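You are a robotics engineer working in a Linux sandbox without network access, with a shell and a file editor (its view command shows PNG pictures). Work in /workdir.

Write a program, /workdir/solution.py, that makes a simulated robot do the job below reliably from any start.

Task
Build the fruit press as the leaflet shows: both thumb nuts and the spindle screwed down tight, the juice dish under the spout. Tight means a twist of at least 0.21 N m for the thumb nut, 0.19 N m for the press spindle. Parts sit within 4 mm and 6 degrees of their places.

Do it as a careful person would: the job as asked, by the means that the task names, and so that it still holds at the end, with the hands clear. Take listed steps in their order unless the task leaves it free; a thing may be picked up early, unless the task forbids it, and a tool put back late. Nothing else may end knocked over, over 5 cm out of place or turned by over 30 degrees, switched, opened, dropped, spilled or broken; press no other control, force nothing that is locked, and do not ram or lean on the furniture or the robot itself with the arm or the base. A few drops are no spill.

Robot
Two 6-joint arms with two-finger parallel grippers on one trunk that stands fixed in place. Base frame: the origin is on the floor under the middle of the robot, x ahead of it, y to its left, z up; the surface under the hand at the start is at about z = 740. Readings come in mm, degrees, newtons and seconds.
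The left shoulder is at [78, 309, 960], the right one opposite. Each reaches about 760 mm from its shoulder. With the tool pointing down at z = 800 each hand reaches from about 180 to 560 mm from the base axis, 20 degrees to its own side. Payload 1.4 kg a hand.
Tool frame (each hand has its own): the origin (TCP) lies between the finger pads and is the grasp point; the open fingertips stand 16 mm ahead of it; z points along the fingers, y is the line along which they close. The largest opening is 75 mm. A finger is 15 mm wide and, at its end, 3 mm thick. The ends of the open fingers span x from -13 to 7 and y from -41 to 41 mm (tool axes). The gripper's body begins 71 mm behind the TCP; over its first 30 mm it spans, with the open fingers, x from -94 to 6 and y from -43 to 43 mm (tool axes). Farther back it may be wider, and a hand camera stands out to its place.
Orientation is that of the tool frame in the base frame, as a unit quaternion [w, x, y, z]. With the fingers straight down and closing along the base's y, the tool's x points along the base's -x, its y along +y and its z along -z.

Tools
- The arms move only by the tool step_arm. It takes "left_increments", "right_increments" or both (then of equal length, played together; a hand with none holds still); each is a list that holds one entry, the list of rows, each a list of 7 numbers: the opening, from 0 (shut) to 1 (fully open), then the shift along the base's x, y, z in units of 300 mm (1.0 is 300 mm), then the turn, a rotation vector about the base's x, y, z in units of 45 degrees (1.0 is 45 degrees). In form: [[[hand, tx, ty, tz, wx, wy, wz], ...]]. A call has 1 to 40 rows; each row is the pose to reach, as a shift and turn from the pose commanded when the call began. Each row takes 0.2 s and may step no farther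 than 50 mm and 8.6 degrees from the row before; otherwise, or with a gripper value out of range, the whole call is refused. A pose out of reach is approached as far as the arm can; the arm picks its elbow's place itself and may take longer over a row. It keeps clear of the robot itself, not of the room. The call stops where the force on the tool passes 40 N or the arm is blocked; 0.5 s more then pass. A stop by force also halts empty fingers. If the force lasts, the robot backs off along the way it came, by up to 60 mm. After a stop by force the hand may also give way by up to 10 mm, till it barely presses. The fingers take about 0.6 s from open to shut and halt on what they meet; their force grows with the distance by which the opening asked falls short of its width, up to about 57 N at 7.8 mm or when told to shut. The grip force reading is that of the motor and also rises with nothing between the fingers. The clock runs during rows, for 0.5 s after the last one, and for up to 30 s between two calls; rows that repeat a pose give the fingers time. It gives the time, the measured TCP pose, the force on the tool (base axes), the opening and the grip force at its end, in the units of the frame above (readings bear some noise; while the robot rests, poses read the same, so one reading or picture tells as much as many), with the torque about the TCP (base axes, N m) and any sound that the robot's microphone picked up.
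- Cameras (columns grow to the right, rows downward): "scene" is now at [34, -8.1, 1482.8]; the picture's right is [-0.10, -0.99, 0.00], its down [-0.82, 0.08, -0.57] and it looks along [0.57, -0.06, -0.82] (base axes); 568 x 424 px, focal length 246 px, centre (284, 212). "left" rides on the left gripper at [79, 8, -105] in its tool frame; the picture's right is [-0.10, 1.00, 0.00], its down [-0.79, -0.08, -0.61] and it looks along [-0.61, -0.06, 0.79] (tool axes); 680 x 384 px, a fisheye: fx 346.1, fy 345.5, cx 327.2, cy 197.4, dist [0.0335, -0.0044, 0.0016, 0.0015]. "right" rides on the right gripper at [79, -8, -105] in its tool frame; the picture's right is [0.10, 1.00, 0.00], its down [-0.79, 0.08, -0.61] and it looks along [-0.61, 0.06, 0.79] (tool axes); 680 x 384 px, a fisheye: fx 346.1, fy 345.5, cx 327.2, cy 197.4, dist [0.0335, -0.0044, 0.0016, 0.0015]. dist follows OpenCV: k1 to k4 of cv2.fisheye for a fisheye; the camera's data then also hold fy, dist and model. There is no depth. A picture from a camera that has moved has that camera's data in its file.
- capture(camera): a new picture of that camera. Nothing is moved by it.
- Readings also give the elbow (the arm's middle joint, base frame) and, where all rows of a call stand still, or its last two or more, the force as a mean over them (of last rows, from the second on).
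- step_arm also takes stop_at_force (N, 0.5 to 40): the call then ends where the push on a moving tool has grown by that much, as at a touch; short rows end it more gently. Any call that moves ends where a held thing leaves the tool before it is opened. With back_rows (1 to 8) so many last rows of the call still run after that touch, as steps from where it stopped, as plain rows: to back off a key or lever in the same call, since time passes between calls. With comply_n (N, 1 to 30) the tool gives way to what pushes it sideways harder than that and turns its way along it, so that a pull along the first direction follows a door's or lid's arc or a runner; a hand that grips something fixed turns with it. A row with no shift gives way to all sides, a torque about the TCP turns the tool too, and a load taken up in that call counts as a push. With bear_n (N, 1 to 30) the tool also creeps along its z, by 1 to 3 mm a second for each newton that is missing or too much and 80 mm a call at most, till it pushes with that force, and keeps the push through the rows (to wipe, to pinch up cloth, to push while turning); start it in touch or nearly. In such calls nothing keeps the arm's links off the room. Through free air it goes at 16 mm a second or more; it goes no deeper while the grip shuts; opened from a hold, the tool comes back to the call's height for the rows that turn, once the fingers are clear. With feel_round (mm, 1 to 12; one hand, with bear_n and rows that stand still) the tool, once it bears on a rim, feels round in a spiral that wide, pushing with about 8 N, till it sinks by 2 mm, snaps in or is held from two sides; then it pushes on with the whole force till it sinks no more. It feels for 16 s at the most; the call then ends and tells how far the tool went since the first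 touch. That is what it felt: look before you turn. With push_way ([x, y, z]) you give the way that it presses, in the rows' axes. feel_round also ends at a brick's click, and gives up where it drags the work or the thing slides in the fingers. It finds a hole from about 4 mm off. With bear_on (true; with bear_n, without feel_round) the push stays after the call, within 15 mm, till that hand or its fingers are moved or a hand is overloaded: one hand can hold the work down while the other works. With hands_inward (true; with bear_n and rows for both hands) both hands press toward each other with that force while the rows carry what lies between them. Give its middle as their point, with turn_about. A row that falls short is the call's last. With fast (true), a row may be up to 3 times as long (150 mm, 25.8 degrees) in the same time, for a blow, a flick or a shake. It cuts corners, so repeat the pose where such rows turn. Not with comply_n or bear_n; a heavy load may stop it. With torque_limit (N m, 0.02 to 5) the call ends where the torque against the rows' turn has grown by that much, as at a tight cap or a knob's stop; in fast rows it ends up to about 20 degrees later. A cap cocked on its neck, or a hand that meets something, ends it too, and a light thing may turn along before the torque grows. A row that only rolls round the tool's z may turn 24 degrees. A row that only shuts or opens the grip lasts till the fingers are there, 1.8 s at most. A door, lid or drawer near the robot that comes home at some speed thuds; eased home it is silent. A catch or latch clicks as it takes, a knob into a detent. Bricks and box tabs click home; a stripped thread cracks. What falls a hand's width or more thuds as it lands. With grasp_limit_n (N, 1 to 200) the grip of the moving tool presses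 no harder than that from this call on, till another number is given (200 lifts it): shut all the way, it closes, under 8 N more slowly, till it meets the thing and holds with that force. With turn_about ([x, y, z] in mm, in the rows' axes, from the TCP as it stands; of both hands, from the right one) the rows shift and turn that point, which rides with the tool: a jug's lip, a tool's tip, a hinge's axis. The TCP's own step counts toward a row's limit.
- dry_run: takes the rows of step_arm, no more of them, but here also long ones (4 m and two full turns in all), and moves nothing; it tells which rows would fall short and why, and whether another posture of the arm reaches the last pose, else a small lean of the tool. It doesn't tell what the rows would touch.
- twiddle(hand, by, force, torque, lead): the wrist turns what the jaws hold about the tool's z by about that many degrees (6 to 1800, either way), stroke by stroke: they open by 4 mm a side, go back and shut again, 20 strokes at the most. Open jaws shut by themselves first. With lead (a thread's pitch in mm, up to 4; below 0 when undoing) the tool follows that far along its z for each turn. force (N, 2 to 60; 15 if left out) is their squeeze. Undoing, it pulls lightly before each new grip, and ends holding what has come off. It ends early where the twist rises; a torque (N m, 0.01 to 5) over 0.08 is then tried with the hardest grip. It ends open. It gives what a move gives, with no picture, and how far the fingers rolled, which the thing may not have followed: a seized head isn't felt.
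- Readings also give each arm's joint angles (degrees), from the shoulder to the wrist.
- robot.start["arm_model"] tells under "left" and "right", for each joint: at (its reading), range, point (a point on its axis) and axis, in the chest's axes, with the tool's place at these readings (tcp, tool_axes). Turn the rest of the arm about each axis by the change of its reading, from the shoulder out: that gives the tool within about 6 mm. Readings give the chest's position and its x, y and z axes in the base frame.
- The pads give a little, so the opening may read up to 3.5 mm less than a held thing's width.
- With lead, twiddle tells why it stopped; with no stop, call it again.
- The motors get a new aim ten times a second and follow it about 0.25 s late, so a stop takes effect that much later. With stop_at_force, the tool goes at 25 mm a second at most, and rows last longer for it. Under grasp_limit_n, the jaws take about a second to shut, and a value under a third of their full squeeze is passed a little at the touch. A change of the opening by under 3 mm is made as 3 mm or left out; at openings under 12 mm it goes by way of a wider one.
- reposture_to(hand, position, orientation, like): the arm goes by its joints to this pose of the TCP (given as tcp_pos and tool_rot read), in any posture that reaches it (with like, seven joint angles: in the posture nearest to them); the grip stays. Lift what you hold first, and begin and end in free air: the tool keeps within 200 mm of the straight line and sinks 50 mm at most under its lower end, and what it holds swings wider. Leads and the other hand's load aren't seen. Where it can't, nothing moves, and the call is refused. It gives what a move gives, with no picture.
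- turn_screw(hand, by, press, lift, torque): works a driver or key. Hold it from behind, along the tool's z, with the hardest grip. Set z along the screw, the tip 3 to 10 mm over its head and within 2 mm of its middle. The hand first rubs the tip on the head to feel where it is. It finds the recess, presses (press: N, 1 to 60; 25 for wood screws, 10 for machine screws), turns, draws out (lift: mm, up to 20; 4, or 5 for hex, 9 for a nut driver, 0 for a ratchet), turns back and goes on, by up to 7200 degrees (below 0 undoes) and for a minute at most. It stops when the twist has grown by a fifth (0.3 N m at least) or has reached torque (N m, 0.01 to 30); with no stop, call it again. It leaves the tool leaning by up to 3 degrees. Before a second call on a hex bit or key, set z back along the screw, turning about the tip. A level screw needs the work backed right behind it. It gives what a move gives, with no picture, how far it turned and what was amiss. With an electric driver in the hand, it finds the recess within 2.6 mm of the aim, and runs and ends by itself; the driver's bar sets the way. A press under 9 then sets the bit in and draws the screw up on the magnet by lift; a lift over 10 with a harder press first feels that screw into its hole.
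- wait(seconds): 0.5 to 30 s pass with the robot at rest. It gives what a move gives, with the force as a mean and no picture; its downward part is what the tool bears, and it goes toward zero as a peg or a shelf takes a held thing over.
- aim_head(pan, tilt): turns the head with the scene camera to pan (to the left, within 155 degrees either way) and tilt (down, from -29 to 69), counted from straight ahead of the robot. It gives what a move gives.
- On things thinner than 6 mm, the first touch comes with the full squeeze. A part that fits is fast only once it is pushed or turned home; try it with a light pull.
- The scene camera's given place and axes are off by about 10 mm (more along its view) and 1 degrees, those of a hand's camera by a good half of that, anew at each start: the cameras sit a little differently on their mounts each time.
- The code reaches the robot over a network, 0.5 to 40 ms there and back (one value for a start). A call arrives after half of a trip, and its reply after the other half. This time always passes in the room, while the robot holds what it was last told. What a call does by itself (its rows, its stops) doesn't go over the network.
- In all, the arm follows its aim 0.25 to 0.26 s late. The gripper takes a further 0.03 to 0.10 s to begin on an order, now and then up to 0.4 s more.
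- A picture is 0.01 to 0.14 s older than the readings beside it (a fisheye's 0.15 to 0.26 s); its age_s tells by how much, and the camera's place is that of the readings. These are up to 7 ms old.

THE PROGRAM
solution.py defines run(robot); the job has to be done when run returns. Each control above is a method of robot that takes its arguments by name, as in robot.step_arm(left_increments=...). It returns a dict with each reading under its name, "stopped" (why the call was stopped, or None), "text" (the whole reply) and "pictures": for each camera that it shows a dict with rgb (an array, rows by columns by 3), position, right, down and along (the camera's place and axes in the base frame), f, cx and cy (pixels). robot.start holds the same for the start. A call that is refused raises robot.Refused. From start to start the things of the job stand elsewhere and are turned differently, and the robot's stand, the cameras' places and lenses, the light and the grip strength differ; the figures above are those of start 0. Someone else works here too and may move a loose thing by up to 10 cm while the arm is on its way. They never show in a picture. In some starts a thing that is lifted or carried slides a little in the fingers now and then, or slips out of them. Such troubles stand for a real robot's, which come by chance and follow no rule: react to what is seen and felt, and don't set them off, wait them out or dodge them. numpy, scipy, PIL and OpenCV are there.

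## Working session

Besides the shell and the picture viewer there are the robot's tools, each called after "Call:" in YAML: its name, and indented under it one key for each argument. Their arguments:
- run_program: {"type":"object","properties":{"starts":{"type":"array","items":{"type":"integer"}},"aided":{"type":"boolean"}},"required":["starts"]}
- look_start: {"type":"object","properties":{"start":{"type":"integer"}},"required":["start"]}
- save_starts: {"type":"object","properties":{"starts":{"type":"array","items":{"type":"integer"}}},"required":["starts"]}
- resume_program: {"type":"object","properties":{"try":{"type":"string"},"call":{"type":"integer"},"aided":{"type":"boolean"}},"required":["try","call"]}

Start 0 reads:
time: 0.0
left_tcp_pos: [275.6, 440.5, 1011.8]
left_tool_rot: [0.0, 0.0, 1.0, 0.005]
left_contact_force: [0.7, 0.0, 0.3]
left_ft_torque: [0.0, 0.02, -0.01]
left_opening: 75.0
left_grasp_force: 0.0
left_joint angles: [-28.1, 5.1, 0.0, 92.0, 82.6, 90.5, -28.1]
left_elbow: [97.9, 320.1, 1223.0]
right_tcp_pos: [279.6, -180.2, 1032.1]
right_tool_rot: [-0.005, -0.001, 1.0, 0.0]
right_contact_force: [0.2, 1.1, 0.7]
right_ft_torque: [-0.01, -0.02, 0.01]
right_opening: 75.0
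right_grasp_force: 0.1
right_joint angles: [24.3, 5.3, 0.0, 87.3, 88.0, 89.8, 24.2]
right_elbow: [100.0, -281.8, 1223.0]
chest position: [0.0, 0.0, 960.0]
chest axes: [[1.0, 0.0, 0.0], [0.0, 1.0, 0.0], [0.0, 0.0, 1.0]]
head pan, tilt: [-5.8, 55.3]
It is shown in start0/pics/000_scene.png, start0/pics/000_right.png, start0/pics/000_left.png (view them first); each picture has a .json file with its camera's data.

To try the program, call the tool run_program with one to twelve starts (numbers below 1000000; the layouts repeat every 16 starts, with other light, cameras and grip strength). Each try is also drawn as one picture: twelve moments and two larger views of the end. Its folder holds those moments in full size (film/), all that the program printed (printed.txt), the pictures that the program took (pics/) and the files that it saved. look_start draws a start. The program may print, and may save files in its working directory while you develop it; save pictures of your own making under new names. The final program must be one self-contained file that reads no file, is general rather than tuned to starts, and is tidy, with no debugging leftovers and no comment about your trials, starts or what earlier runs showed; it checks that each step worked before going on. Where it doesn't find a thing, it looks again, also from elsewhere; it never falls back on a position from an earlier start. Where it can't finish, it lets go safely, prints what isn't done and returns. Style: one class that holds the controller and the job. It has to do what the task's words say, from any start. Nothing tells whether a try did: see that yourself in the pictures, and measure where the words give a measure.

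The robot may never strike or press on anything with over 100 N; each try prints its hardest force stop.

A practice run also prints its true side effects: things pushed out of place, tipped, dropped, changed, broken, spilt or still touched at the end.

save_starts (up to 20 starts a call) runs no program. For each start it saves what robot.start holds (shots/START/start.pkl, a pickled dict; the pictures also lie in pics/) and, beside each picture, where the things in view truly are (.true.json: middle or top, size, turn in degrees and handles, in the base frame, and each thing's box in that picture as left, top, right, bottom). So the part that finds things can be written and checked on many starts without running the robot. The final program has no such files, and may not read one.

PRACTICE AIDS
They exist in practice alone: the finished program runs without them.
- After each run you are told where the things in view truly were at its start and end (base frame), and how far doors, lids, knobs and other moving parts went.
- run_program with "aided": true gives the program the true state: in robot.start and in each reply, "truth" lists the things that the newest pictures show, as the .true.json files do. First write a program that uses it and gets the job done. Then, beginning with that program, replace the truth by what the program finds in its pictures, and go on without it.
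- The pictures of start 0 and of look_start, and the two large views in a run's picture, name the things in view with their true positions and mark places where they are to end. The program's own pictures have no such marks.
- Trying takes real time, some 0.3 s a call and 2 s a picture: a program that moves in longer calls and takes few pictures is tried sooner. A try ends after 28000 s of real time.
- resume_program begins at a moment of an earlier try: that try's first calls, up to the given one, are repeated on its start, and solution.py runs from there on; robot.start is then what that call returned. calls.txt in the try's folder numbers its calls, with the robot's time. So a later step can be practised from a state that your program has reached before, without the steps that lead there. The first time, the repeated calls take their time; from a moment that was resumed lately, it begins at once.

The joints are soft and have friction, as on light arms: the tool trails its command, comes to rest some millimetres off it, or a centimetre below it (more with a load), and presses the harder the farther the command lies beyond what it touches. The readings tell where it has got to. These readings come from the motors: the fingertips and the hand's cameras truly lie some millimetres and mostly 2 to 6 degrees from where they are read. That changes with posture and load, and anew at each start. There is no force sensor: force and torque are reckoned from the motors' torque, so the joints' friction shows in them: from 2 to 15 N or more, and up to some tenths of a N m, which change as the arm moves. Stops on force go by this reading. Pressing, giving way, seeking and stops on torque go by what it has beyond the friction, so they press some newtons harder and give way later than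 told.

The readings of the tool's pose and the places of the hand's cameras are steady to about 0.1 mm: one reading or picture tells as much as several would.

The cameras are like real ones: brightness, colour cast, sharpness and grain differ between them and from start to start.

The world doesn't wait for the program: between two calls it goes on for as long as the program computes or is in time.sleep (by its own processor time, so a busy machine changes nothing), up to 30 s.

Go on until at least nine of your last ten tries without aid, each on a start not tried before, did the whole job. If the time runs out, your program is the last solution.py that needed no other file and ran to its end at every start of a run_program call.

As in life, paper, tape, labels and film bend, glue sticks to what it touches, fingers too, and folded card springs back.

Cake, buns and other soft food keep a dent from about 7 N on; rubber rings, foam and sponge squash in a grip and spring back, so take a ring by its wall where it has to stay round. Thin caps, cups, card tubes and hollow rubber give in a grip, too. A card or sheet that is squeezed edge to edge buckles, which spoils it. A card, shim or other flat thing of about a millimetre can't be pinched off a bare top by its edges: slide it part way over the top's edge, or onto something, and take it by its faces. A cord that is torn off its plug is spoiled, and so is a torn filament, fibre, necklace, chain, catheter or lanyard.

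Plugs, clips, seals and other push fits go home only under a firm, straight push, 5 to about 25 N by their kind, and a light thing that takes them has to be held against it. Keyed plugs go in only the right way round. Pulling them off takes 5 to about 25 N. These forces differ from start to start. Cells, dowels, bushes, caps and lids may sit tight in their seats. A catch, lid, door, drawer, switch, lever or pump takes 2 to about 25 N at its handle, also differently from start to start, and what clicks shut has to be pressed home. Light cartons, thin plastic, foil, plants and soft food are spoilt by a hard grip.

```bash
cd /workdir; ls -laR . | head -50; cat start0/pics/*.json; nproc; free -g; python3 -V
```

```text
.:
total 16
drwxr-xr-x  4 agent agent 4096 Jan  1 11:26 .
drwxr-xr-x 22 root  root  4096 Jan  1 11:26 ..
drwxr-xr-x  2 agent agent 4096 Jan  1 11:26 pics
drwxr-xr-x  3 agent agent 4096 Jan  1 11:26 start0

./pics:
total 8
drwxr-xr-x 2 agent agent 4096 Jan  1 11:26 .
drwxr-xr-x 4 agent agent 4096 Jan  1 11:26 ..

./start0:
total 12
drwxr-xr-x 3 agent agent 4096 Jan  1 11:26 .
drwxr-xr-x 4 agent agent 4096 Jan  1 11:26 ..
drwxr-xr-x 2 agent agent 4096 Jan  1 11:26 pics

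./start0/pics:
total 1048
drwxr-xr-x 2 agent agent   4096 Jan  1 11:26 .
drwxr-xr-x 3 agent agent   4096 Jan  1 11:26 ..
-rw-r--r-- 1 agent agent    273 Jan  1  1970 000_left.json
-rw-r--r-- 1 agent agent 353554 Jan  1  1970 000_left.png
-rw-r--r-- 1 agent agent    273 Jan  1  1970 000_right.json
-rw-r--r-- 1 agent agent 375446 Jan  1  1970 000_right.png
-rw-r--r-- 1 agent agent    194 Jan  1  1970 000_scene.json
-rw-r--r-- 1 agent agent 317518 Jan  1  1970 000_scene.png
{"position": [196.6, 447.1, 1117.1], "right": [0.0988, 0.9951, 0.0105], "down": [0.7865, -0.0846, 0.6118], "along": [0.6097, -0.0523, -0.7909], "f": 346.1, "cx": 327.2, "cy": 197.4, "fy": 345.5, "dist": [0.0335, -0.0044, 0.0016, 0.0015], "model": "fisheye", "age_s": 0.193}{"position": [201.7, -188.1, 1137.7], "right": [-0.0981, 0.9952, 0.0003], "down": [0.7925, 0.0779, 0.6048], "along": [0.6019, 0.0596, -0.7963], "f": 346.1, "cx": 327.2, "cy": 197.4, "fy": 345.5, "dist": [0.0335, -0.0044, 0.0016, 0.0015], "model": "fisheye", "age_s": 0.219}{"position": [34.0, -8.1, 1482.8], "right": [-0.1005, -0.9949, 0.0], "down": [-0.8178, 0.0826, -0.5695], "along": [0.5666, -0.0572, -0.822], "f": 246.0, "cx": 284.0, "cy": 212.0, "age_s": 0.041}2
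               total        used        free      shared  buff/cache   available
Mem:               3           0           3           0           0           3
Swap:              0           0           0
Python 3.13.15
```

View /workdir/start0/pics/000_scene.png

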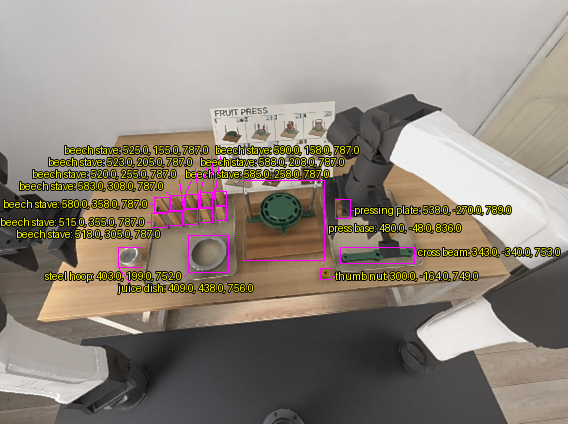

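View /workdir/start0/pics/000_right.png

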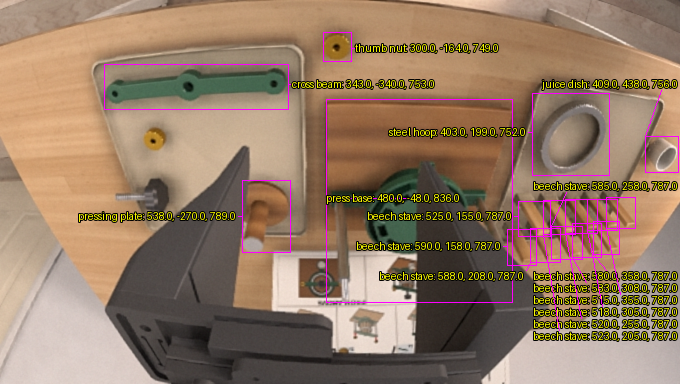

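View /workdir/start0/pics/000_left.png

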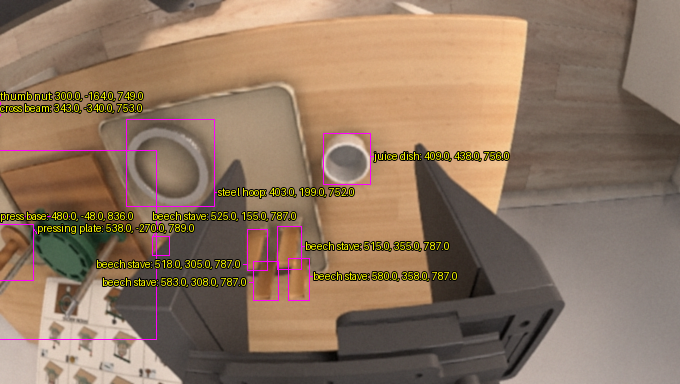

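Call:
save_starts:
  starts: [0,1,2,3,4,5,6,7,8,9,10,11,12,13,14,15]

```text
shots/0: start.pkl, pics/000_scene.true.json, pics/000_right.true.json, pics/000_left.true.json
shots/1: start.pkl, pics/000_scene.true.json, pics/000_right.true.json, pics/000_left.true.json
shots/2: start.pkl, pics/000_scene.true.json, pics/000_right.true.json, pics/000_left.true.json
shots/3: start.pkl, pics/000_scene.true.json, pics/000_right.true.json, pics/000_left.true.json
shots/4: start.pkl, pics/000_scene.true.json, pics/000_right.true.json, pics/000_left.true.json
shots/5: start.pkl, pics/000_scene.true.json, pics/000_right.true.json, pics/000_left.true.json
shots/6: start.pkl, pics/000_scene.true.json, pics/000_right.true.json, pics/000_left.true.json
shots/7: start.pkl, pics/000_scene.true.json, pics/000_right.true.json, pics/000_left.true.json
shots/8: start.pkl, pics/000_scene.true.json, pics/000_right.true.json, pics/000_left.true.json
shots/9: start.pkl, pics/000_scene.true.json, pics/000_right.true.json, pics/000_left.true.json
shots/10: start.pkl, pics/000_scene.true.json, pics/000_right.true.json, pics/000_left.true.json
shots/11: start.pkl, pics/000_scene.true.json, pics/000_right.true.json, pics/000_left.true.json
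shots/12: start.pkl, pics/000_scene.true.json, pics/000_right.true.json, pics/000_left.true.json
shots/13: start.pkl, pics/000_scene.true.json, pics/000_right.true.json, pics/000_left.true.json
shots/14: start.pkl, pics/000_scene.true.json, pics/000_right.true.json, pics/000_left.true.json
shots/15: start.pkl, pics/000_scene.true.json, pics/000_right.true.json, pics/000_left.true.json
```

Call:
look_start:
  start: 1

```text
time: 0.0
left_tcp_pos: [275.3, 447.1, 978.0]
left_tool_rot: [0.0, -0.002, 1.0, 0.007]
left_contact_force: [-0.6, 0.9, 0.0]
left_ft_torque: [0.05, 0.03, 0.01]
left_opening: 74.9
left_grasp_force: 0.1
left_joint angles: [-29.2, 5.4, 0.0, 99.4, 74.8, 90.7, -29.0]
left_elbow: [99.1, 321.9, 1223.1]
right_tcp_pos: [296.4, -154.2, 979.1]
right_tool_rot: [-0.001, 0.001, 1.0, 0.002]
right_contact_force: [0.0, 0.1, -0.4]
right_ft_torque: [0.0, 0.0, 0.04]
right_opening: 74.9
right_grasp_force: 0.0
right_joint angles: [27.3, 9.5, 0.0, 94.5, 75.9, 89.8, 27.5]
right_elbow: [116.9, -271.0, 1220.0]
chest position: [-0.0, -0.1, 960.0]
chest axes: [[1.0, 0.0004, 0.0], [-0.0004, 1.0, 0.0], [0.0, 0.0, 1.0]]
head pan, tilt: [-9.0, 49.7]
pictures: runs/002_start1/pics/000_scene.png, runs/002_start1/pics/000_right.png, runs/002_start1/pics/000_left.png
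```

```bash
cd /workdir; ls -R shots/0 runs; cat shots/0/pics/000_scene.true.json; echo; cat shots/0/pics/000_right.true.json; python3 -c "
import pickle
d=pickle.load(open('shots/0/start.pkl','rb'))
for k,v in d.items():
    if k=='pictures':
        for c,p in v.items(): print(c,{a:(b if a!='rgb' else b.shape) for a,b in p.items()})
    else: print(k,v)
"
```

```text
runs:
002_start1

runs/002_start1:
pics

runs/002_start1/pics:
000_left.json
000_left.png
000_right.json
000_right.png
000_scene.json
000_scene.png

shots/0:
pics
start.pkl

shots/0/pics:
000_left.json
000_left.png
000_left.true.json
000_right.json
000_right.png
000_right.true.json
000_scene.json
000_scene.png
000_scene.true.json
{"time_s": 0.0, "things": [{"name": "press base", "centre": [480.0, -48.0, 836.0], "size": [250.0, 220.0, 193.0], "yaw": -89.0, "tilt": 0, "foot_top_z": [740.0, 933.0], "box": [243, 180, 324, 260]}, {"name": "beech stave", "centre": [580.0, 358.0, 787.0], "size": [23.0, 9.0, 85.0], "yaw": -87.0, "tilt": 0, "foot_top_z": [745.0, 830.0], "box": [154, 197, 169, 212]}, {"name": "beech stave", "centre": [583.0, 308.0, 787.0], "size": [23.0, 9.0, 85.0], "yaw": -87.0, "tilt": 0, "foot_top_z": [745.0, 830.0], "box": [170, 195, 184, 210]}, {"name": "beech stave", "centre": [585.0, 258.0, 787.0], "size": [23.0, 9.0, 85.0], "yaw": -87.0, "tilt": 0, "foot_top_z": [745.0, 830.0], "box": [185, 194, 198, 208]}, {"name": "beech stave", "centre": [588.0, 208.0, 787.0], "size": [23.0, 9.0, 85.0], "yaw": -87.0, "tilt": 0, "foot_top_z": [745.0, 830.0], "box": [200, 192, 212, 207]}, {"name": "beech stave", "centre": [590.0, 158.0, 787.0], "size": [23.0, 9.0, 85.0], "yaw": -87.0, "tilt": 0, "foot_top_z": [745.0, 830.0], "box": [215, 191, 226, 205]}, {"name": "beech stave", "centre": [515.0, 355.0, 787.0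], "size": [23.0, 9.0, 85.0], "yaw": -87.0, "tilt": 0, "foot_top_z": [745.0, 830.0], "box": [151, 213, 167, 227]}, {"name": "beech stave", "centre": [518.0, 305.0, 787.0], "size": [23.0, 9.0, 85.0], "yaw": -87.0, "tilt": 0, "foot_top_z": [745.0, 830.0], "box": [167, 211, 182, 225]}, {"name": "beech stave", "centre": [520.0, 255.0, 787.0], "size": [23.0, 9.0, 85.0], "yaw": -87.0, "tilt": 0, "foot_top_z": [745.0, 830.0], "box": [183, 209, 197, 224]}, {"name": "beech stave", "centre": [523.0, 205.0, 787.0], "size": [23.0, 9.0, 85.0], "yaw": -87.0, "tilt": 0, "foot_top_z": [745.0, 830.0], "box": [199, 208, 212, 222]}, {"name": "beech stave", "centre": [525.0, 155.0, 787.0], "size": [23.0, 9.0, 85.0], "yaw": -87.0, "tilt": 0, "foot_top_z": [745.0, 830.0], "box": [215, 206, 226, 220]}, {"name": "steel hoop", "centre": [403.0, 199.0, 752.0], "size": [125.0, 125.0, 15.0], "yaw": -87.0, "tilt": 0, "foot_top_z": [745.0, 760.0], "box": [188, 235, 228, 272]}, {"name": "pressing plate", "centre": [538.0, -270.0, 789.0], "size": [87.0, 87.0, 89.0], "yaw": -90.0, "tilt": 0, "foot_top_z": [745.0, 834.0], "box": [335, 199, 350, 218]}, {"name": "cross beam", "centre": [343.0, -340.0, 753.0], "size": [238.0, 36.0, 16.0], "yaw": -90.0, "tilt": 0, "foot_top_z": [745.0, 761.0], "box": [340, 247, 414, 263]}, {"name": "juice dish", "centre": [409.0, 438.0, 756.0], "size": [56.0, 56.0, 33.0], "yaw": -65.0, "tilt": 0, "foot_top_z": [740.0, 773.0], "box": [118, 247, 141, 267]}, {"name": "thumb nut", "centre": [300.0, -164.0, 749.0], "size": [30.0, 30.0, 18.0], "yaw": 96.0, "tilt": 0, "foot_top_z": [740.0, 758.0], "box": [320, 268, 331, 279]}]}
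{"time_s": 0.0, "things": [{"name": "press base", "centre": [480.0, -48.0, 836.0], "size": [250.0, 220.0, 193.0], "yaw": -89.0, "tilt": 0, "foot_top_z": [740.0, 933.0], "box": [326, 99, 512, 302]}, {"name": "beech stave", "centre": [580.0, 358.0, 787.0], "size": [23.0, 9.0, 85.0], "yaw": -87.0, "tilt": 0, "foot_top_z": [745.0, 830.0], "box": [593, 221, 619, 254]}, {"name": "beech stave", "centre": [583.0, 308.0, 787.0], "size": [23.0, 9.0, 85.0], "yaw": -87.0, "tilt": 0, "foot_top_z": [745.0, 830.0], "box": [572, 223, 601, 257]}, {"name": "beech stave", "centre": [585.0, 258.0, 787.0], "size": [23.0, 9.0, 85.0], "yaw": -87.0, "tilt": 0, "foot_top_z": [745.0, 830.0], "box": [551, 226, 582, 259]}, {"name": "beech stave", "centre": [588.0, 208.0, 787.0], "size": [23.0, 9.0, 85.0], "yaw": -87.0, "tilt": 0, "foot_top_z": [745.0, 830.0], "box": [530, 228, 560, 262]}, {"name": "beech stave", "centre": [590.0, 158.0, 787.0], "size": [23.0, 9.0, 85.0], "yaw": -87.0, "tilt": 0, "foot_top_z": [745.0, 830.0], "box": [507, 229, 536, 265]}, {"name": "beech stave", "centre": [515.0, 355.0, 787.0], "size": [23.0, 9.0, 85.0], "yaw": -87.0, "tilt": 0, "foot_top_z": [745.0, 830.0], "box": [606, 197, 635, 228]}, {"name": "beech stave", "centre": [518.0, 305.0, 787.0], "size": [23.0, 9.0, 85.0], "yaw": -87.0, "tilt": 0, "foot_top_z": [745.0, 830.0], "box": [587, 199, 617, 230]}, {"name": "beech stave", "centre": [520.0, 255.0, 787.0], "size": [23.0, 9.0, 85.0], "yaw": -87.0, "tilt": 0, "foot_top_z": [745.0, 830.0], "box": [565, 199, 597, 233]}, {"name": "beech stave", "centre": [523.0, 205.0, 787.0], "size": [23.0, 9.0, 85.0], "yaw": -87.0, "tilt": 0, "foot_top_z": [745.0, 830.0], "box": [543, 200, 575, 234]}, {"name": "beech stave", "centre": [525.0, 155.0, 787.0], "size": [23.0, 9.0, 85.0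], "yaw": -87.0, "tilt": 0, "foot_top_z": [745.0, 830.0], "box": [518, 201, 550, 236]}, {"name": "steel hoop", "centre": [403.0, 199.0, 752.0], "size": [125.0, 125.0, 15.0], "yaw": -87.0, "tilt": 0, "foot_top_z": [745.0, 760.0], "box": [532, 93, 609, 175]}, {"name": "pressing plate", "centre": [538.0, -270.0, 789.0], "size": [87.0, 87.0, 89.0], "yaw": -90.0, "tilt": 0, "foot_top_z": [745.0, 834.0], "box": [242, 180, 290, 252]}, {"name": "cross beam", "centre": [343.0, -340.0, 753.0], "size": [238.0, 36.0, 16.0], "yaw": -90.0, "tilt": 0, "foot_top_z": [745.0, 761.0], "box": [104, 64, 288, 109]}, {"name": "juice dish", "centre": [409.0, 438.0, 756.0], "size": [56.0, 56.0, 33.0], "yaw": -65.0, "tilt": 0, "foot_top_z": [740.0, 773.0], "box": [645, 136, 678, 172]}, {"name": "thumb nut", "centre": [300.0, -164.0, 749.0], "size": [30.0, 30.0, 18.0], "yaw": 96.0, "tilt": 0, "foot_top_z": [740.0, 758.0], "box": [323, 32, 351, 61]}]}stopped None
text time: 0.0
left_tcp_pos: [275.6, 440.5, 1011.8]
left_tool_rot: [0.0, 0.0, 1.0, 0.005]
left_contact_force: [0.7, 0.0, 0.3]
left_ft_torque: [0.0, 0.02, -0.01]
left_opening: 75.0
left_grasp_force: 0.0
left_joint angles: [-28.1, 5.1, 0.0, 92.0, 82.6, 90.5, -28.1]
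left_elbow: [97.9, 320.1, 1223.0]
right_tcp_pos: [279.6, -180.2, 1032.1]
right_tool_rot: [-0.005, -0.001, 1.0, 0.0]
right_contact_force: [0.2, 1.1, 0.7]
right_ft_torque: [-0.01, -0.02, 0.01]
right_opening: 75.0
right_grasp_force: 0.1
right_joint angles: [24.3, 5.3, 0.0, 87.3, 88.0, 89.8, 24.2]
right_elbow: [100.0, -281.8, 1223.0]
chest position: [0.0, 0.0, 960.0]
chest axes: [[1.0, 0.0, 0.0], [0.0, 1.0, 0.0], [0.0, 0.0, 1.0]]
head pan, tilt: [-5.8, 55.3]
time 0.0
left_tcp_pos [275.6, 440.5, 1011.8]
left_tool_rot [0.0, 0.0, 1.0, 0.005]
left_contact_force [0.7, 0.0, 0.3]
left_ft_torque [0.0, 0.02, -0.01]
left_opening 75.0
left_grasp_force 0.0
left_joint angles [-28.1, 5.1, 0.0, 92.0, 82.6, 90.5, -28.1]
left_elbow [97.9, 320.1, 1223.0]
right_tcp_pos [279.6, -180.2, 1032.1]
right_tool_rot [-0.005, -0.001, 1.0, 0.0]
right_contact_force [0.2, 1.1, 0.7]
right_ft_torque [-0.01, -0.02, 0.01]
right_opening 75.0
right_grasp_force 0.1
right_joint angles [24.3, 5.3, 0.0, 87.3, 88.0, 89.8, 24.2]
right_elbow [100.0, -281.8, 1223.0]
chest position [0.0, 0.0, 960.0]
chest axes [[1.0, 0.0, 0.0], [0.0, 1.0, 0.0], [0.0, 0.0, 1.0]]
head pan, tilt [-5.8, 55.3]
scene {'position': array([  34. ,   -8.1, 1482.8]), 'right': array([-0.1005, -0.9949,  0.    ]), 'down': array([-0.8178,  0.0826, -0.5695]), 'along': array([ 0.5666, -0.0572, -0.822 ]), 'f': 246.0, 'cx': 284.0, 'cy': 212.0, 'age_s': 0.041, 'rgb': (424, 568, 3)}
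right {'position': array([ 201.7, -188.1, 1137.7]), 'right': array([-9.810e-02,  9.952e-01,  3.000e-04]), 'down': array([0.7925, 0.0779, 0.6048]), 'along': array([ 0.6019,  0.0596, -0.7963]), 'f': 346.1, 'cx': 327.2, 'cy': 197.4, 'fy': 345.5, 'dist': array([ 0.0335, -0.0044,  0.0016,  0.0015]), 'model': 'fisheye', 'age_s': 0.219, 'rgb': (384, 680, 3)}
left {'position': array([ 196.6,  447.1, 1117.1]), 'right': array([0.0988, 0.9951, 0.0105]), 'down': array([ 0.7865, -0.0846,  0.6118]), 'along': array([ 0.6097, -0.0523, -0.7909]), 'f': 346.1, 'cx': 327.2, 'cy': 197.4, 'fy': 345.5, 'dist': array([ 0.0335, -0.0044,  0.0016,  0.0015]), 'model': 'fisheye', 'age_s': 0.193, 'rgb': (384, 680, 3)}
arm_model {'left': {'at': [-28.1, 5.09, 0.0, 92.02, 82.62, 90.55, -28.1], 'range': [[-148.0, 173.0], [-88.0, 118.0], [0.0, 0.0], [2.0, 175.0], [-88.0, 88.0], [2.0, 178.0], [-118.0, 118.0]], 'point': [[60.0, 300.0, -40.9], [77.7, 309.4, 0.0], [77.7, 309.4, 0.0], [98.3, 320.4, 263.0], [319.3, 438.4, 292.2], [354.5, 457.2, 218.4], [319.6, 439.0, 182.9]], 'axis': [[0.0, 0.0, -1.0], [-0.471, 0.8821, 0.0], [0.0, 0.0, 0.0], [-0.471, 0.8821, 0.0], [-0.471, 0.8821, 0.0], [0.8821, 0.471, 0.0048], [0.0003, -0.0107, 0.9999]], 'slides': [False, False, False, False, False, False, False], 'tcp': [275.6, 440.4, 51.9], 'tool_axes': [[-1.0, 0.0, 0.0003], [0.0001, 0.9999, 0.0107], [-0.0003, 0.0107, -0.9999]]}, 'right': {'at': [24.33, 5.29, 0.0, 87.27, 87.97, 89.78, 24.24], 'range': [[-148.0, 173.0], [-88.0, 118.0], [0.0, 0.0], [2.0, 175.0], [-88.0, 88.0], [2.0, 178.0], [-118.0, 118.0]], 'point': [[60.0, -300.0, -40.9], [78.2, -291.7, 0.0], [78.2, -291.7, 0.0], [100.4, -281.7, 262.9], [325.9, -179.7, 311.9], [361.2, -163.8, 237.5], [324.9, -180.1, 202.6]], 'axis': [[0.0, 0.0, 1.0], [-0.412, 0.9112, 0.0], [0.0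, 0.0, 0.0], [-0.412, 0.9112, 0.0], [-0.412, 0.9112, 0.0], [-0.9111, -0.412, 0.0093], [-0.0101, -0.0003, -0.9999]], 'slides': [False, False, False, False, False, False, False], 'tcp': [279.6, -180.2, 72.0], 'tool_axes': [[-0.9999, -0.0016, 0.0101], [-0.0016, 1.0, -0.0003], [-0.0101, -0.0003, -0.9999]]}}
```

View /workdir/runs/002_start1/pics/000_scene.png

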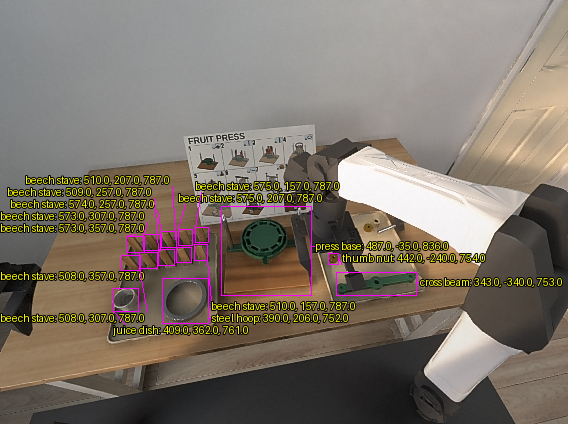

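View /workdir/runs/002_start1/pics/000_right.png

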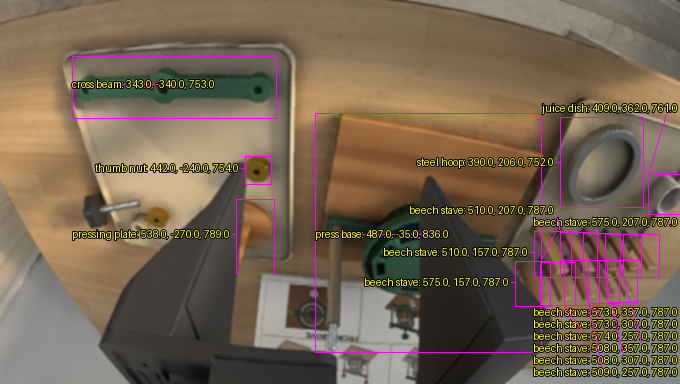

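```bash
cd /workdir; mkdir -p tools view; cat > tools/lay.py <<'E'
import json,glob
for s in range(16):
    T={}
    for c in ['scene','right','left']:
        for t in json.load(open(f'shots/{s}/pics/000_{c}.true.json'))['things']:
            T[(t['name'],tuple(t['centre']))]=t
    print('--',s)
    st=[k[1][:2] for k in T if k[0]=='beech stave']
    print('  staves',len(st),sorted(st)[0],sorted(st)[-1],[T[k]['yaw'] for k in T if k[0]=='beech stave'])
    for k,t in sorted(T.items()):
        if k[0]!='beech stave': print('  ',t['name'],t['centre'],t['size'],t['yaw'],t['tilt'],t['foot_top_z'],{a:b for a,b in t.items() if a not in('name','centre','size','yaw','tilt','foot_top_z','box')})
E
python3 tools/lay.py
python3 -c "
import pickle,numpy as np,cv2
ims=[pickle.load(open(f'shots/{s}/start.pkl','rb'))['pictures']['scene']['rgb'] for s in range(16)]
for k in range(2):
    rows=[np.hstack([cv2.resize(ims[k*8+r*2+c][90:350,50:500],None,fx=2,fy=2,interpolation=cv2.INTER_CUBIC) for c in range(2)]) for r in range(4)]
    cv2.imwrite(f'view/scenes{k}.png',np.vstack(rows)[:,:,::-1])
"
```

```text
-- 0
  staves 10 (515.0, 355.0) (590.0, 158.0) [-87.0, -87.0, -87.0, -87.0, -87.0, -87.0, -87.0, -87.0, -87.0, -87.0]
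   cross beam [343.0, -340.0, 753.0] [238.0, 36.0, 16.0] -90.0 0 [745.0, 761.0] {}
   juice dish [409.0, 438.0, 756.0] [56.0, 56.0, 33.0] -65.0 0 [740.0, 773.0] {}
   press base [480.0, -48.0, 836.0] [250.0, 220.0, 193.0] -89.0 0 [740.0, 933.0] {}
   pressing plate [538.0, -270.0, 789.0] [87.0, 87.0, 89.0] -90.0 0 [745.0, 834.0] {}
   steel hoop [403.0, 199.0, 752.0] [125.0, 125.0, 15.0] -87.0 0 [745.0, 760.0] {}
   thumb nut [300.0, -164.0, 749.0] [30.0, 30.0, 18.0] 96.0 0 [740.0, 758.0] {}
-- 1
  staves 10 (508.0, 307.0) (575.0, 207.0) [-89.0, -89.0, -89.0, -89.0, -89.0, -89.0, -89.0, -89.0, -89.0, -89.0]
   cross beam [343.0, -340.0, 753.0] [238.0, 36.0, 16.0] -90.0 0 [745.0, 761.0] {}
   juice dish [409.0, 362.0, 761.0] [56.0, 56.0, 33.0] 60.0 0 [745.0, 778.0] {}
   press base [487.0, -35.0, 836.0] [250.0, 220.0, 193.0] -94.0 0 [740.0, 933.0] {}
   pressing plate [538.0, -270.0, 789.0] [87.0, 87.0, 89.0] -90.0 0 [745.0, 834.0] {}
   steel hoop [390.0, 206.0, 752.0] [125.0, 125.0, 15.0] -89.0 0 [745.0, 760.0] {}
   thumb nut [442.0, -240.0, 754.0] [30.0, 30.0, 18.0] -23.0 0 [745.0, 763.0] {}
-- 2
  staves 10 (511.0, 218.0) (576.0, 418.0) [-90.0, -90.0, -90.0, -90.0, -90.0, -90.0, -90.0, -90.0, -90.0, -90.0]
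   cross beam [343.0, -290.0, 753.0] [238.0, 36.0, 16.0] -90.0 0 [745.0, 761.0] {}
   juice dish [374.0, 419.0, 761.0] [56.0, 56.0, 33.0] -144.0 0 [745.0, 778.0] {}
   press base [507.0, 20.0, 836.0] [250.0, 220.0, 193.0] -92.0 0 [740.0, 933.0] {}
   pressing plate [538.0, -220.0, 789.0] [87.0, 87.0, 89.0] -90.0 0 [745.0, 834.0] {}
   steel hoop [391.0, 268.0, 752.0] [125.0, 125.0, 15.0] -90.0 0 [745.0, 760.0] {}
   thumb nut [416.0, -169.0, 754.0] [30.0, 30.0, 18.0] -87.0 0 [745.0, 763.0] {}
-- 3
  staves 10 (453.0, 160.0) (518.0, 360.0) [-90.0, -90.0, -90.0, -90.0, -90.0, -90.0, -90.0, -90.0, -90.0, -90.0]
   cross beam [312.0, -346.0, 753.0] [238.0, 36.0, 16.0] -89.0 0 [745.0, 761.0] {}
   juice dish [287.0, 345.0, 761.0] [56.0, 56.0, 33.0] -169.0 0 [745.0, 778.0] {}
   press base [420.0, -39.0, 836.0] [250.0, 220.0, 193.0] -97.0 0 [740.0, 933.0] {}
   pressing plate [507.0, -274.0, 789.0] [87.0, 87.0, 89.0] -89.0 0 [745.0, 834.0] {}
   steel hoop [350.0, 202.0, 752.0] [125.0, 125.0, 15.0] -157.0 0 [745.0, 760.0] {}
   thumb nut [406.0, -234.0, 754.0] [30.0, 30.0, 18.0] 23.0 0 [745.0, 763.0] {}
-- 4
  staves 10 (455.0, 318.0) (524.0, 119.0) [-89.0, -89.0, -89.0, -89.0, -89.0, -89.0, -89.0, -89.0, -89.0, -89.0]
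   cross beam [293.0, -390.0, 753.0] [238.0, 36.0, 16.0] -90.0 0 [745.0, 761.0] {}
   juice dish [345.0, 283.0, 761.0] [56.0, 56.0, 33.0] 44.0 0 [745.0, 778.0] {}
   press base [407.0, -89.0, 836.0] [250.0, 220.0, 193.0] -84.0 0 [740.0, 933.0] {}
   pressing plate [488.0, -320.0, 789.0] [87.0, 87.0, 89.0] -90.0 0 [745.0, 834.0] {}
   steel hoop [338.0, 165.0, 752.0] [125.0, 125.0, 15.0] -89.0 0 [745.0, 760.0] {}
   thumb nut [395.0, -308.0, 754.0] [30.0, 30.0, 18.0] 92.0 0 [745.0, 763.0] {}
-- 5
  staves 10 (451.0, 309.0) (520.0, 111.0) [-89.0, -89.0, -89.0, -89.0, -89.0, -89.0, -89.0, -89.0, -89.0, -89.0]
   cross beam [293.0, -390.0, 753.0] [238.0, 36.0, 16.0] -90.0 0 [745.0, 761.0] {}
   juice dish [309.0, 275.0, 761.0] [56.0, 56.0, 33.0] -161.0 0 [745.0, 778.0] {}
   press base [439.0, -93.0, 836.0] [250.0, 220.0, 193.0] 179.0 0 [740.0, 933.0] {}
   pressing plate [488.0, -320.0, 789.0] [87.0, 87.0, 89.0] -90.0 0 [745.0, 834.0] {}
   steel hoop [334.0, 157.0, 752.0] [125.0, 125.0, 15.0] -89.0 0 [745.0, 760.0] {}
   thumb nut [230.0, -444.0, 749.0] [30.0, 30.0, 18.0] -55.0 0 [740.0, 758.0] {}
-- 6
  staves 10 (511.0, 419.0) (581.0, 220.0) [-89.0, -89.0, -89.0, -89.0, -89.0, -89.0, -89.0, -89.0, -89.0, -89.0]
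   cross beam [343.0, -290.0, 753.0] [238.0, 36.0, 16.0] -90.0 0 [745.0, 761.0] {}
   juice dish [347.0, 426.0, 761.0] [56.0, 56.0, 33.0] 78.0 0 [745.0, 778.0] {}
   press base [499.0, -8.0, 836.0] [250.0, 220.0, 193.0] -6.0 0 [740.0, 933.0] {}
   pressing plate [533.0, -231.0, 789.0] [87.0, 87.0, 89.0] 42.0 0 [745.0, 834.0] {}
   steel hoop [384.0, 250.0, 752.0] [125.0, 125.0, 15.0] -34.0 0 [745.0, 760.0] {}
   thumb nut [282.0, -307.0, 749.0] [30.0, 30.0, 18.0] 111.0 0 [740.0, 758.0] {}
-- 7
  staves 10 (447.0, 362.0) (523.0, 166.0) [-87.0, -87.0, -87.0, -87.0, -87.0, -87.0, -87.0, -87.0, -87.0, -87.0]
   cross beam [310.0, -326.0, 753.0] [238.0, 36.0, 16.0] -90.0 0 [745.0, 761.0] {}
   juice dish [379.0, 369.0, 761.0] [56.0, 56.0, 33.0] -112.0 0 [745.0, 778.0] {}
   press base [433.0, -40.0, 836.0] [250.0, 220.0, 193.0] -90.0 0 [740.0, 933.0] {}
   pressing plate [505.0, -255.0, 789.0] [87.0, 87.0, 89.0] -90.0 0 [745.0, 834.0] {}
   steel hoop [336.0, 186.0, 752.0] [125.0, 125.0, 15.0] -30.0 0 [745.0, 760.0] {}
   thumb nut [416.0, -212.0, 754.0] [30.0, 30.0, 18.0] 129.0 0 [745.0, 763.0] {}
-- 8
  staves 10 (505.0, 403.0) (578.0, 206.0) [-88.0, -88.0, -88.0, -88.0, -88.0, -88.0, -88.0, -88.0, -88.0, -88.0]
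   cross beam [367.0, -315.0, 753.0] [238.0, 36.0, 16.0] -87.0 0 [745.0, 761.0] {}
   juice dish [356.0, 480.0, 756.0] [56.0, 56.0, 33.0] 29.0 0 [740.0, 773.0] {}
   press base [477.0, 3.0, 836.0] [250.0, 220.0, 193.0] -92.0 0 [740.0, 933.0] {}
   pressing plate [544.0, -227.0, 789.0] [87.0, 87.0, 89.0] -90.0 0 [745.0, 834.0] {}
   steel hoop [391.0, 249.0, 752.0] [125.0, 125.0, 15.0] -88.0 0 [745.0, 760.0] {}
   thumb nut [444.0, -194.0, 754.0] [30.0, 30.0, 18.0] -62.0 0 [745.0, 763.0] {}
-- 9
  staves 10 (503.0, 160.0) (568.0, 360.0) [-90.0, -90.0, -90.0, -90.0, -90.0, -90.0, -90.0, -90.0, -90.0, -90.0]
   cross beam [353.0, -343.0, 753.0] [238.0, 36.0, 16.0] -95.0 0 [745.0, 761.0] {}
   juice dish [406.0, 438.0, 756.0] [56.0, 56.0, 33.0] -145.0 0 [740.0, 773.0] {}
   press base [451.0, -33.0, 836.0] [250.0, 220.0, 193.0] -87.0 0 [740.0, 933.0] {}
   pressing plate [553.0, -289.0, 789.0] [87.0, 87.0, 89.0] -95.0 0 [745.0, 834.0] {}
   steel hoop [383.0, 210.0, 752.0] [125.0, 125.0, 15.0] -90.0 0 [745.0, 760.0] {}
   thumb nut [454.0, -262.0, 754.0] [30.0, 30.0, 18.0] 145.0 0 [745.0, 763.0] {}
-- 10
  staves 10 (501.0, 210.0) (576.0, 407.0) [-93.0, -93.0, -93.0, -93.0, -93.0, -93.0, -93.0, -93.0, -93.0, -93.0]
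   cross beam [343.0, -290.0, 753.0] [238.0, 36.0, 16.0] -90.0 0 [745.0, 761.0] {}
   juice dish [426.0, 397.0, 761.0] [56.0, 56.0, 33.0] -162.0 0 [745.0, 778.0] {}
   press base [449.0, 8.0, 836.0] [250.0, 220.0, 193.0] -96.0 0 [740.0, 933.0] {}
   pressing plate [538.0, -220.0, 789.0] [87.0, 87.0, 89.0] -90.0 0 [745.0, 834.0] {}
   steel hoop [383.0, 266.0, 752.0] [125.0, 125.0, 15.0] -93.0 0 [745.0, 760.0] {}
   thumb nut [280.0, -266.0, 749.0] [30.0, 30.0, 18.0] 83.0 0 [740.0, 758.0] {}
-- 11
  staves 10 (503.0, 362.0) (583.0, 167.0) [-86.0, -86.0, -86.0, -86.0, -86.0, -86.0, -86.0, -86.0, -86.0, -86.0]
   cross beam [344.0, -326.0, 753.0] [238.0, 36.0, 16.0] -90.0 0 [745.0, 761.0] {}
   juice dish [443.0, 345.0, 761.0] [56.0, 56.0, 33.0] -54.0 0 [745.0, 778.0] {}
   press base [482.0, -35.0, 836.0] [250.0, 220.0, 193.0] -90.0 0 [740.0, 933.0] {}
   pressing plate [539.0, -257.0, 789.0] [87.0, 87.0, 89.0] -90.0 0 [745.0, 834.0] {}
   steel hoop [424.0, 191.0, 752.0] [125.0, 125.0, 15.0] 99.0 0 [745.0, 760.0] {}
   thumb nut [414.0, -237.0, 754.0] [30.0, 30.0, 18.0] -38.0 0 [745.0, 763.0] {}
-- 12
  staves 10 (511.0, 212.0) (581.0, 411.0) [-91.0, -91.0, -91.0, -91.0, -91.0, -91.0, -91.0, -91.0, -91.0, -91.0]
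   cross beam [345.0, -288.0, 753.0] [238.0, 36.0, 16.0] -91.0 0 [745.0, 761.0] {}
   juice dish [441.0, 383.0, 761.0] [56.0, 56.0, 33.0] -86.0 0 [745.0, 778.0] {}
   press base [471.0, 4.0, 836.0] [250.0, 220.0, 193.0] -86.0 0 [740.0, 933.0] {}
   pressing plate [542.0, -222.0, 789.0] [87.0, 87.0, 89.0] -91.0 0 [745.0, 834.0] {}
   steel hoop [410.0, 255.0, 752.0] [125.0, 125.0, 15.0] -71.0 0 [745.0, 760.0] {}
   thumb nut [461.0, -174.0, 754.0] [30.0, 30.0, 18.0] 155.0 0 [745.0, 763.0] {}
-- 13
  staves 10 (453.0, 160.0) (518.0, 360.0) [-90.0, -90.0, -90.0, -90.0, -90.0, -90.0, -90.0, -90.0, -90.0, -90.0]
   cross beam [293.0, -340.0, 753.0] [238.0, 36.0, 16.0] -90.0 0 [745.0, 761.0] {}
   juice dish [380.0, 329.0, 761.0] [56.0, 56.0, 33.0] -167.0 0 [745.0, 778.0] {}
   press base [446.0, -27.0, 836.0] [250.0, 220.0, 193.0] -88.0 0 [740.0, 933.0] {}
   pressing plate [488.0, -270.0, 789.0] [87.0, 87.0, 89.0] -90.0 0 [745.0, 834.0] {}
   steel hoop [333.0, 210.0, 752.0] [125.0, 125.0, 15.0] -90.0 0 [745.0, 760.0] {}
   thumb nut [384.0, -222.0, 754.0] [30.0, 30.0, 18.0] -142.0 0 [745.0, 763.0] {}
-- 14
  staves 10 (503.0, 210.0) (568.0, 410.0) [-90.0, -90.0, -90.0, -90.0, -90.0, -90.0, -90.0, -90.0, -90.0, -90.0]
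   cross beam [342.0, -303.0, 753.0] [238.0, 36.0, 16.0] -91.0 0 [745.0, 761.0] {}
   juice dish [445.0, 487.0, 756.0] [56.0, 56.0, 33.0] -118.0 0 [740.0, 773.0] {}
   press base [486.0, 11.0, 836.0] [250.0, 220.0, 193.0] -85.0 0 [740.0, 933.0] {}
   pressing plate [538.0, -238.0, 789.0] [87.0, 87.0, 89.0] -91.0 0 [745.0, 834.0] {}
   steel hoop [383.0, 260.0, 752.0] [125.0, 125.0, 15.0] -90.0 0 [745.0, 760.0] {}
   thumb nut [282.0, -222.0, 749.0] [30.0, 30.0, 18.0] -171.0 0 [740.0, 758.0] {}
-- 15
  staves 10 (453.0, 160.0) (518.0, 360.0) [-90.0, -90.0, -90.0, -90.0, -90.0, -90.0, -90.0, -90.0, -90.0, -90.0]
   cross beam [296.0, -330.0, 753.0] [238.0, 36.0, 16.0] -92.0 0 [745.0, 761.0] {}
   juice dish [307.0, 370.0, 761.0] [56.0, 56.0, 33.0] -131.0 0 [745.0, 778.0] {}
   press base [434.0, -39.0, 836.0] [250.0, 220.0, 193.0] -91.0 0 [740.0, 933.0] {}
   pressing plate [494.0, -268.0, 789.0] [87.0, 87.0, 89.0] -92.0 0 [745.0, 834.0] {}
   steel hoop [344.0, 187.0, 752.0] [125.0, 125.0, 15.0] 157.0 0 [745.0, 760.0] {}
   thumb nut [379.0, -273.0, 754.0] [30.0, 30.0, 18.0] -92.0 0 [745.0, 763.0] {}
```

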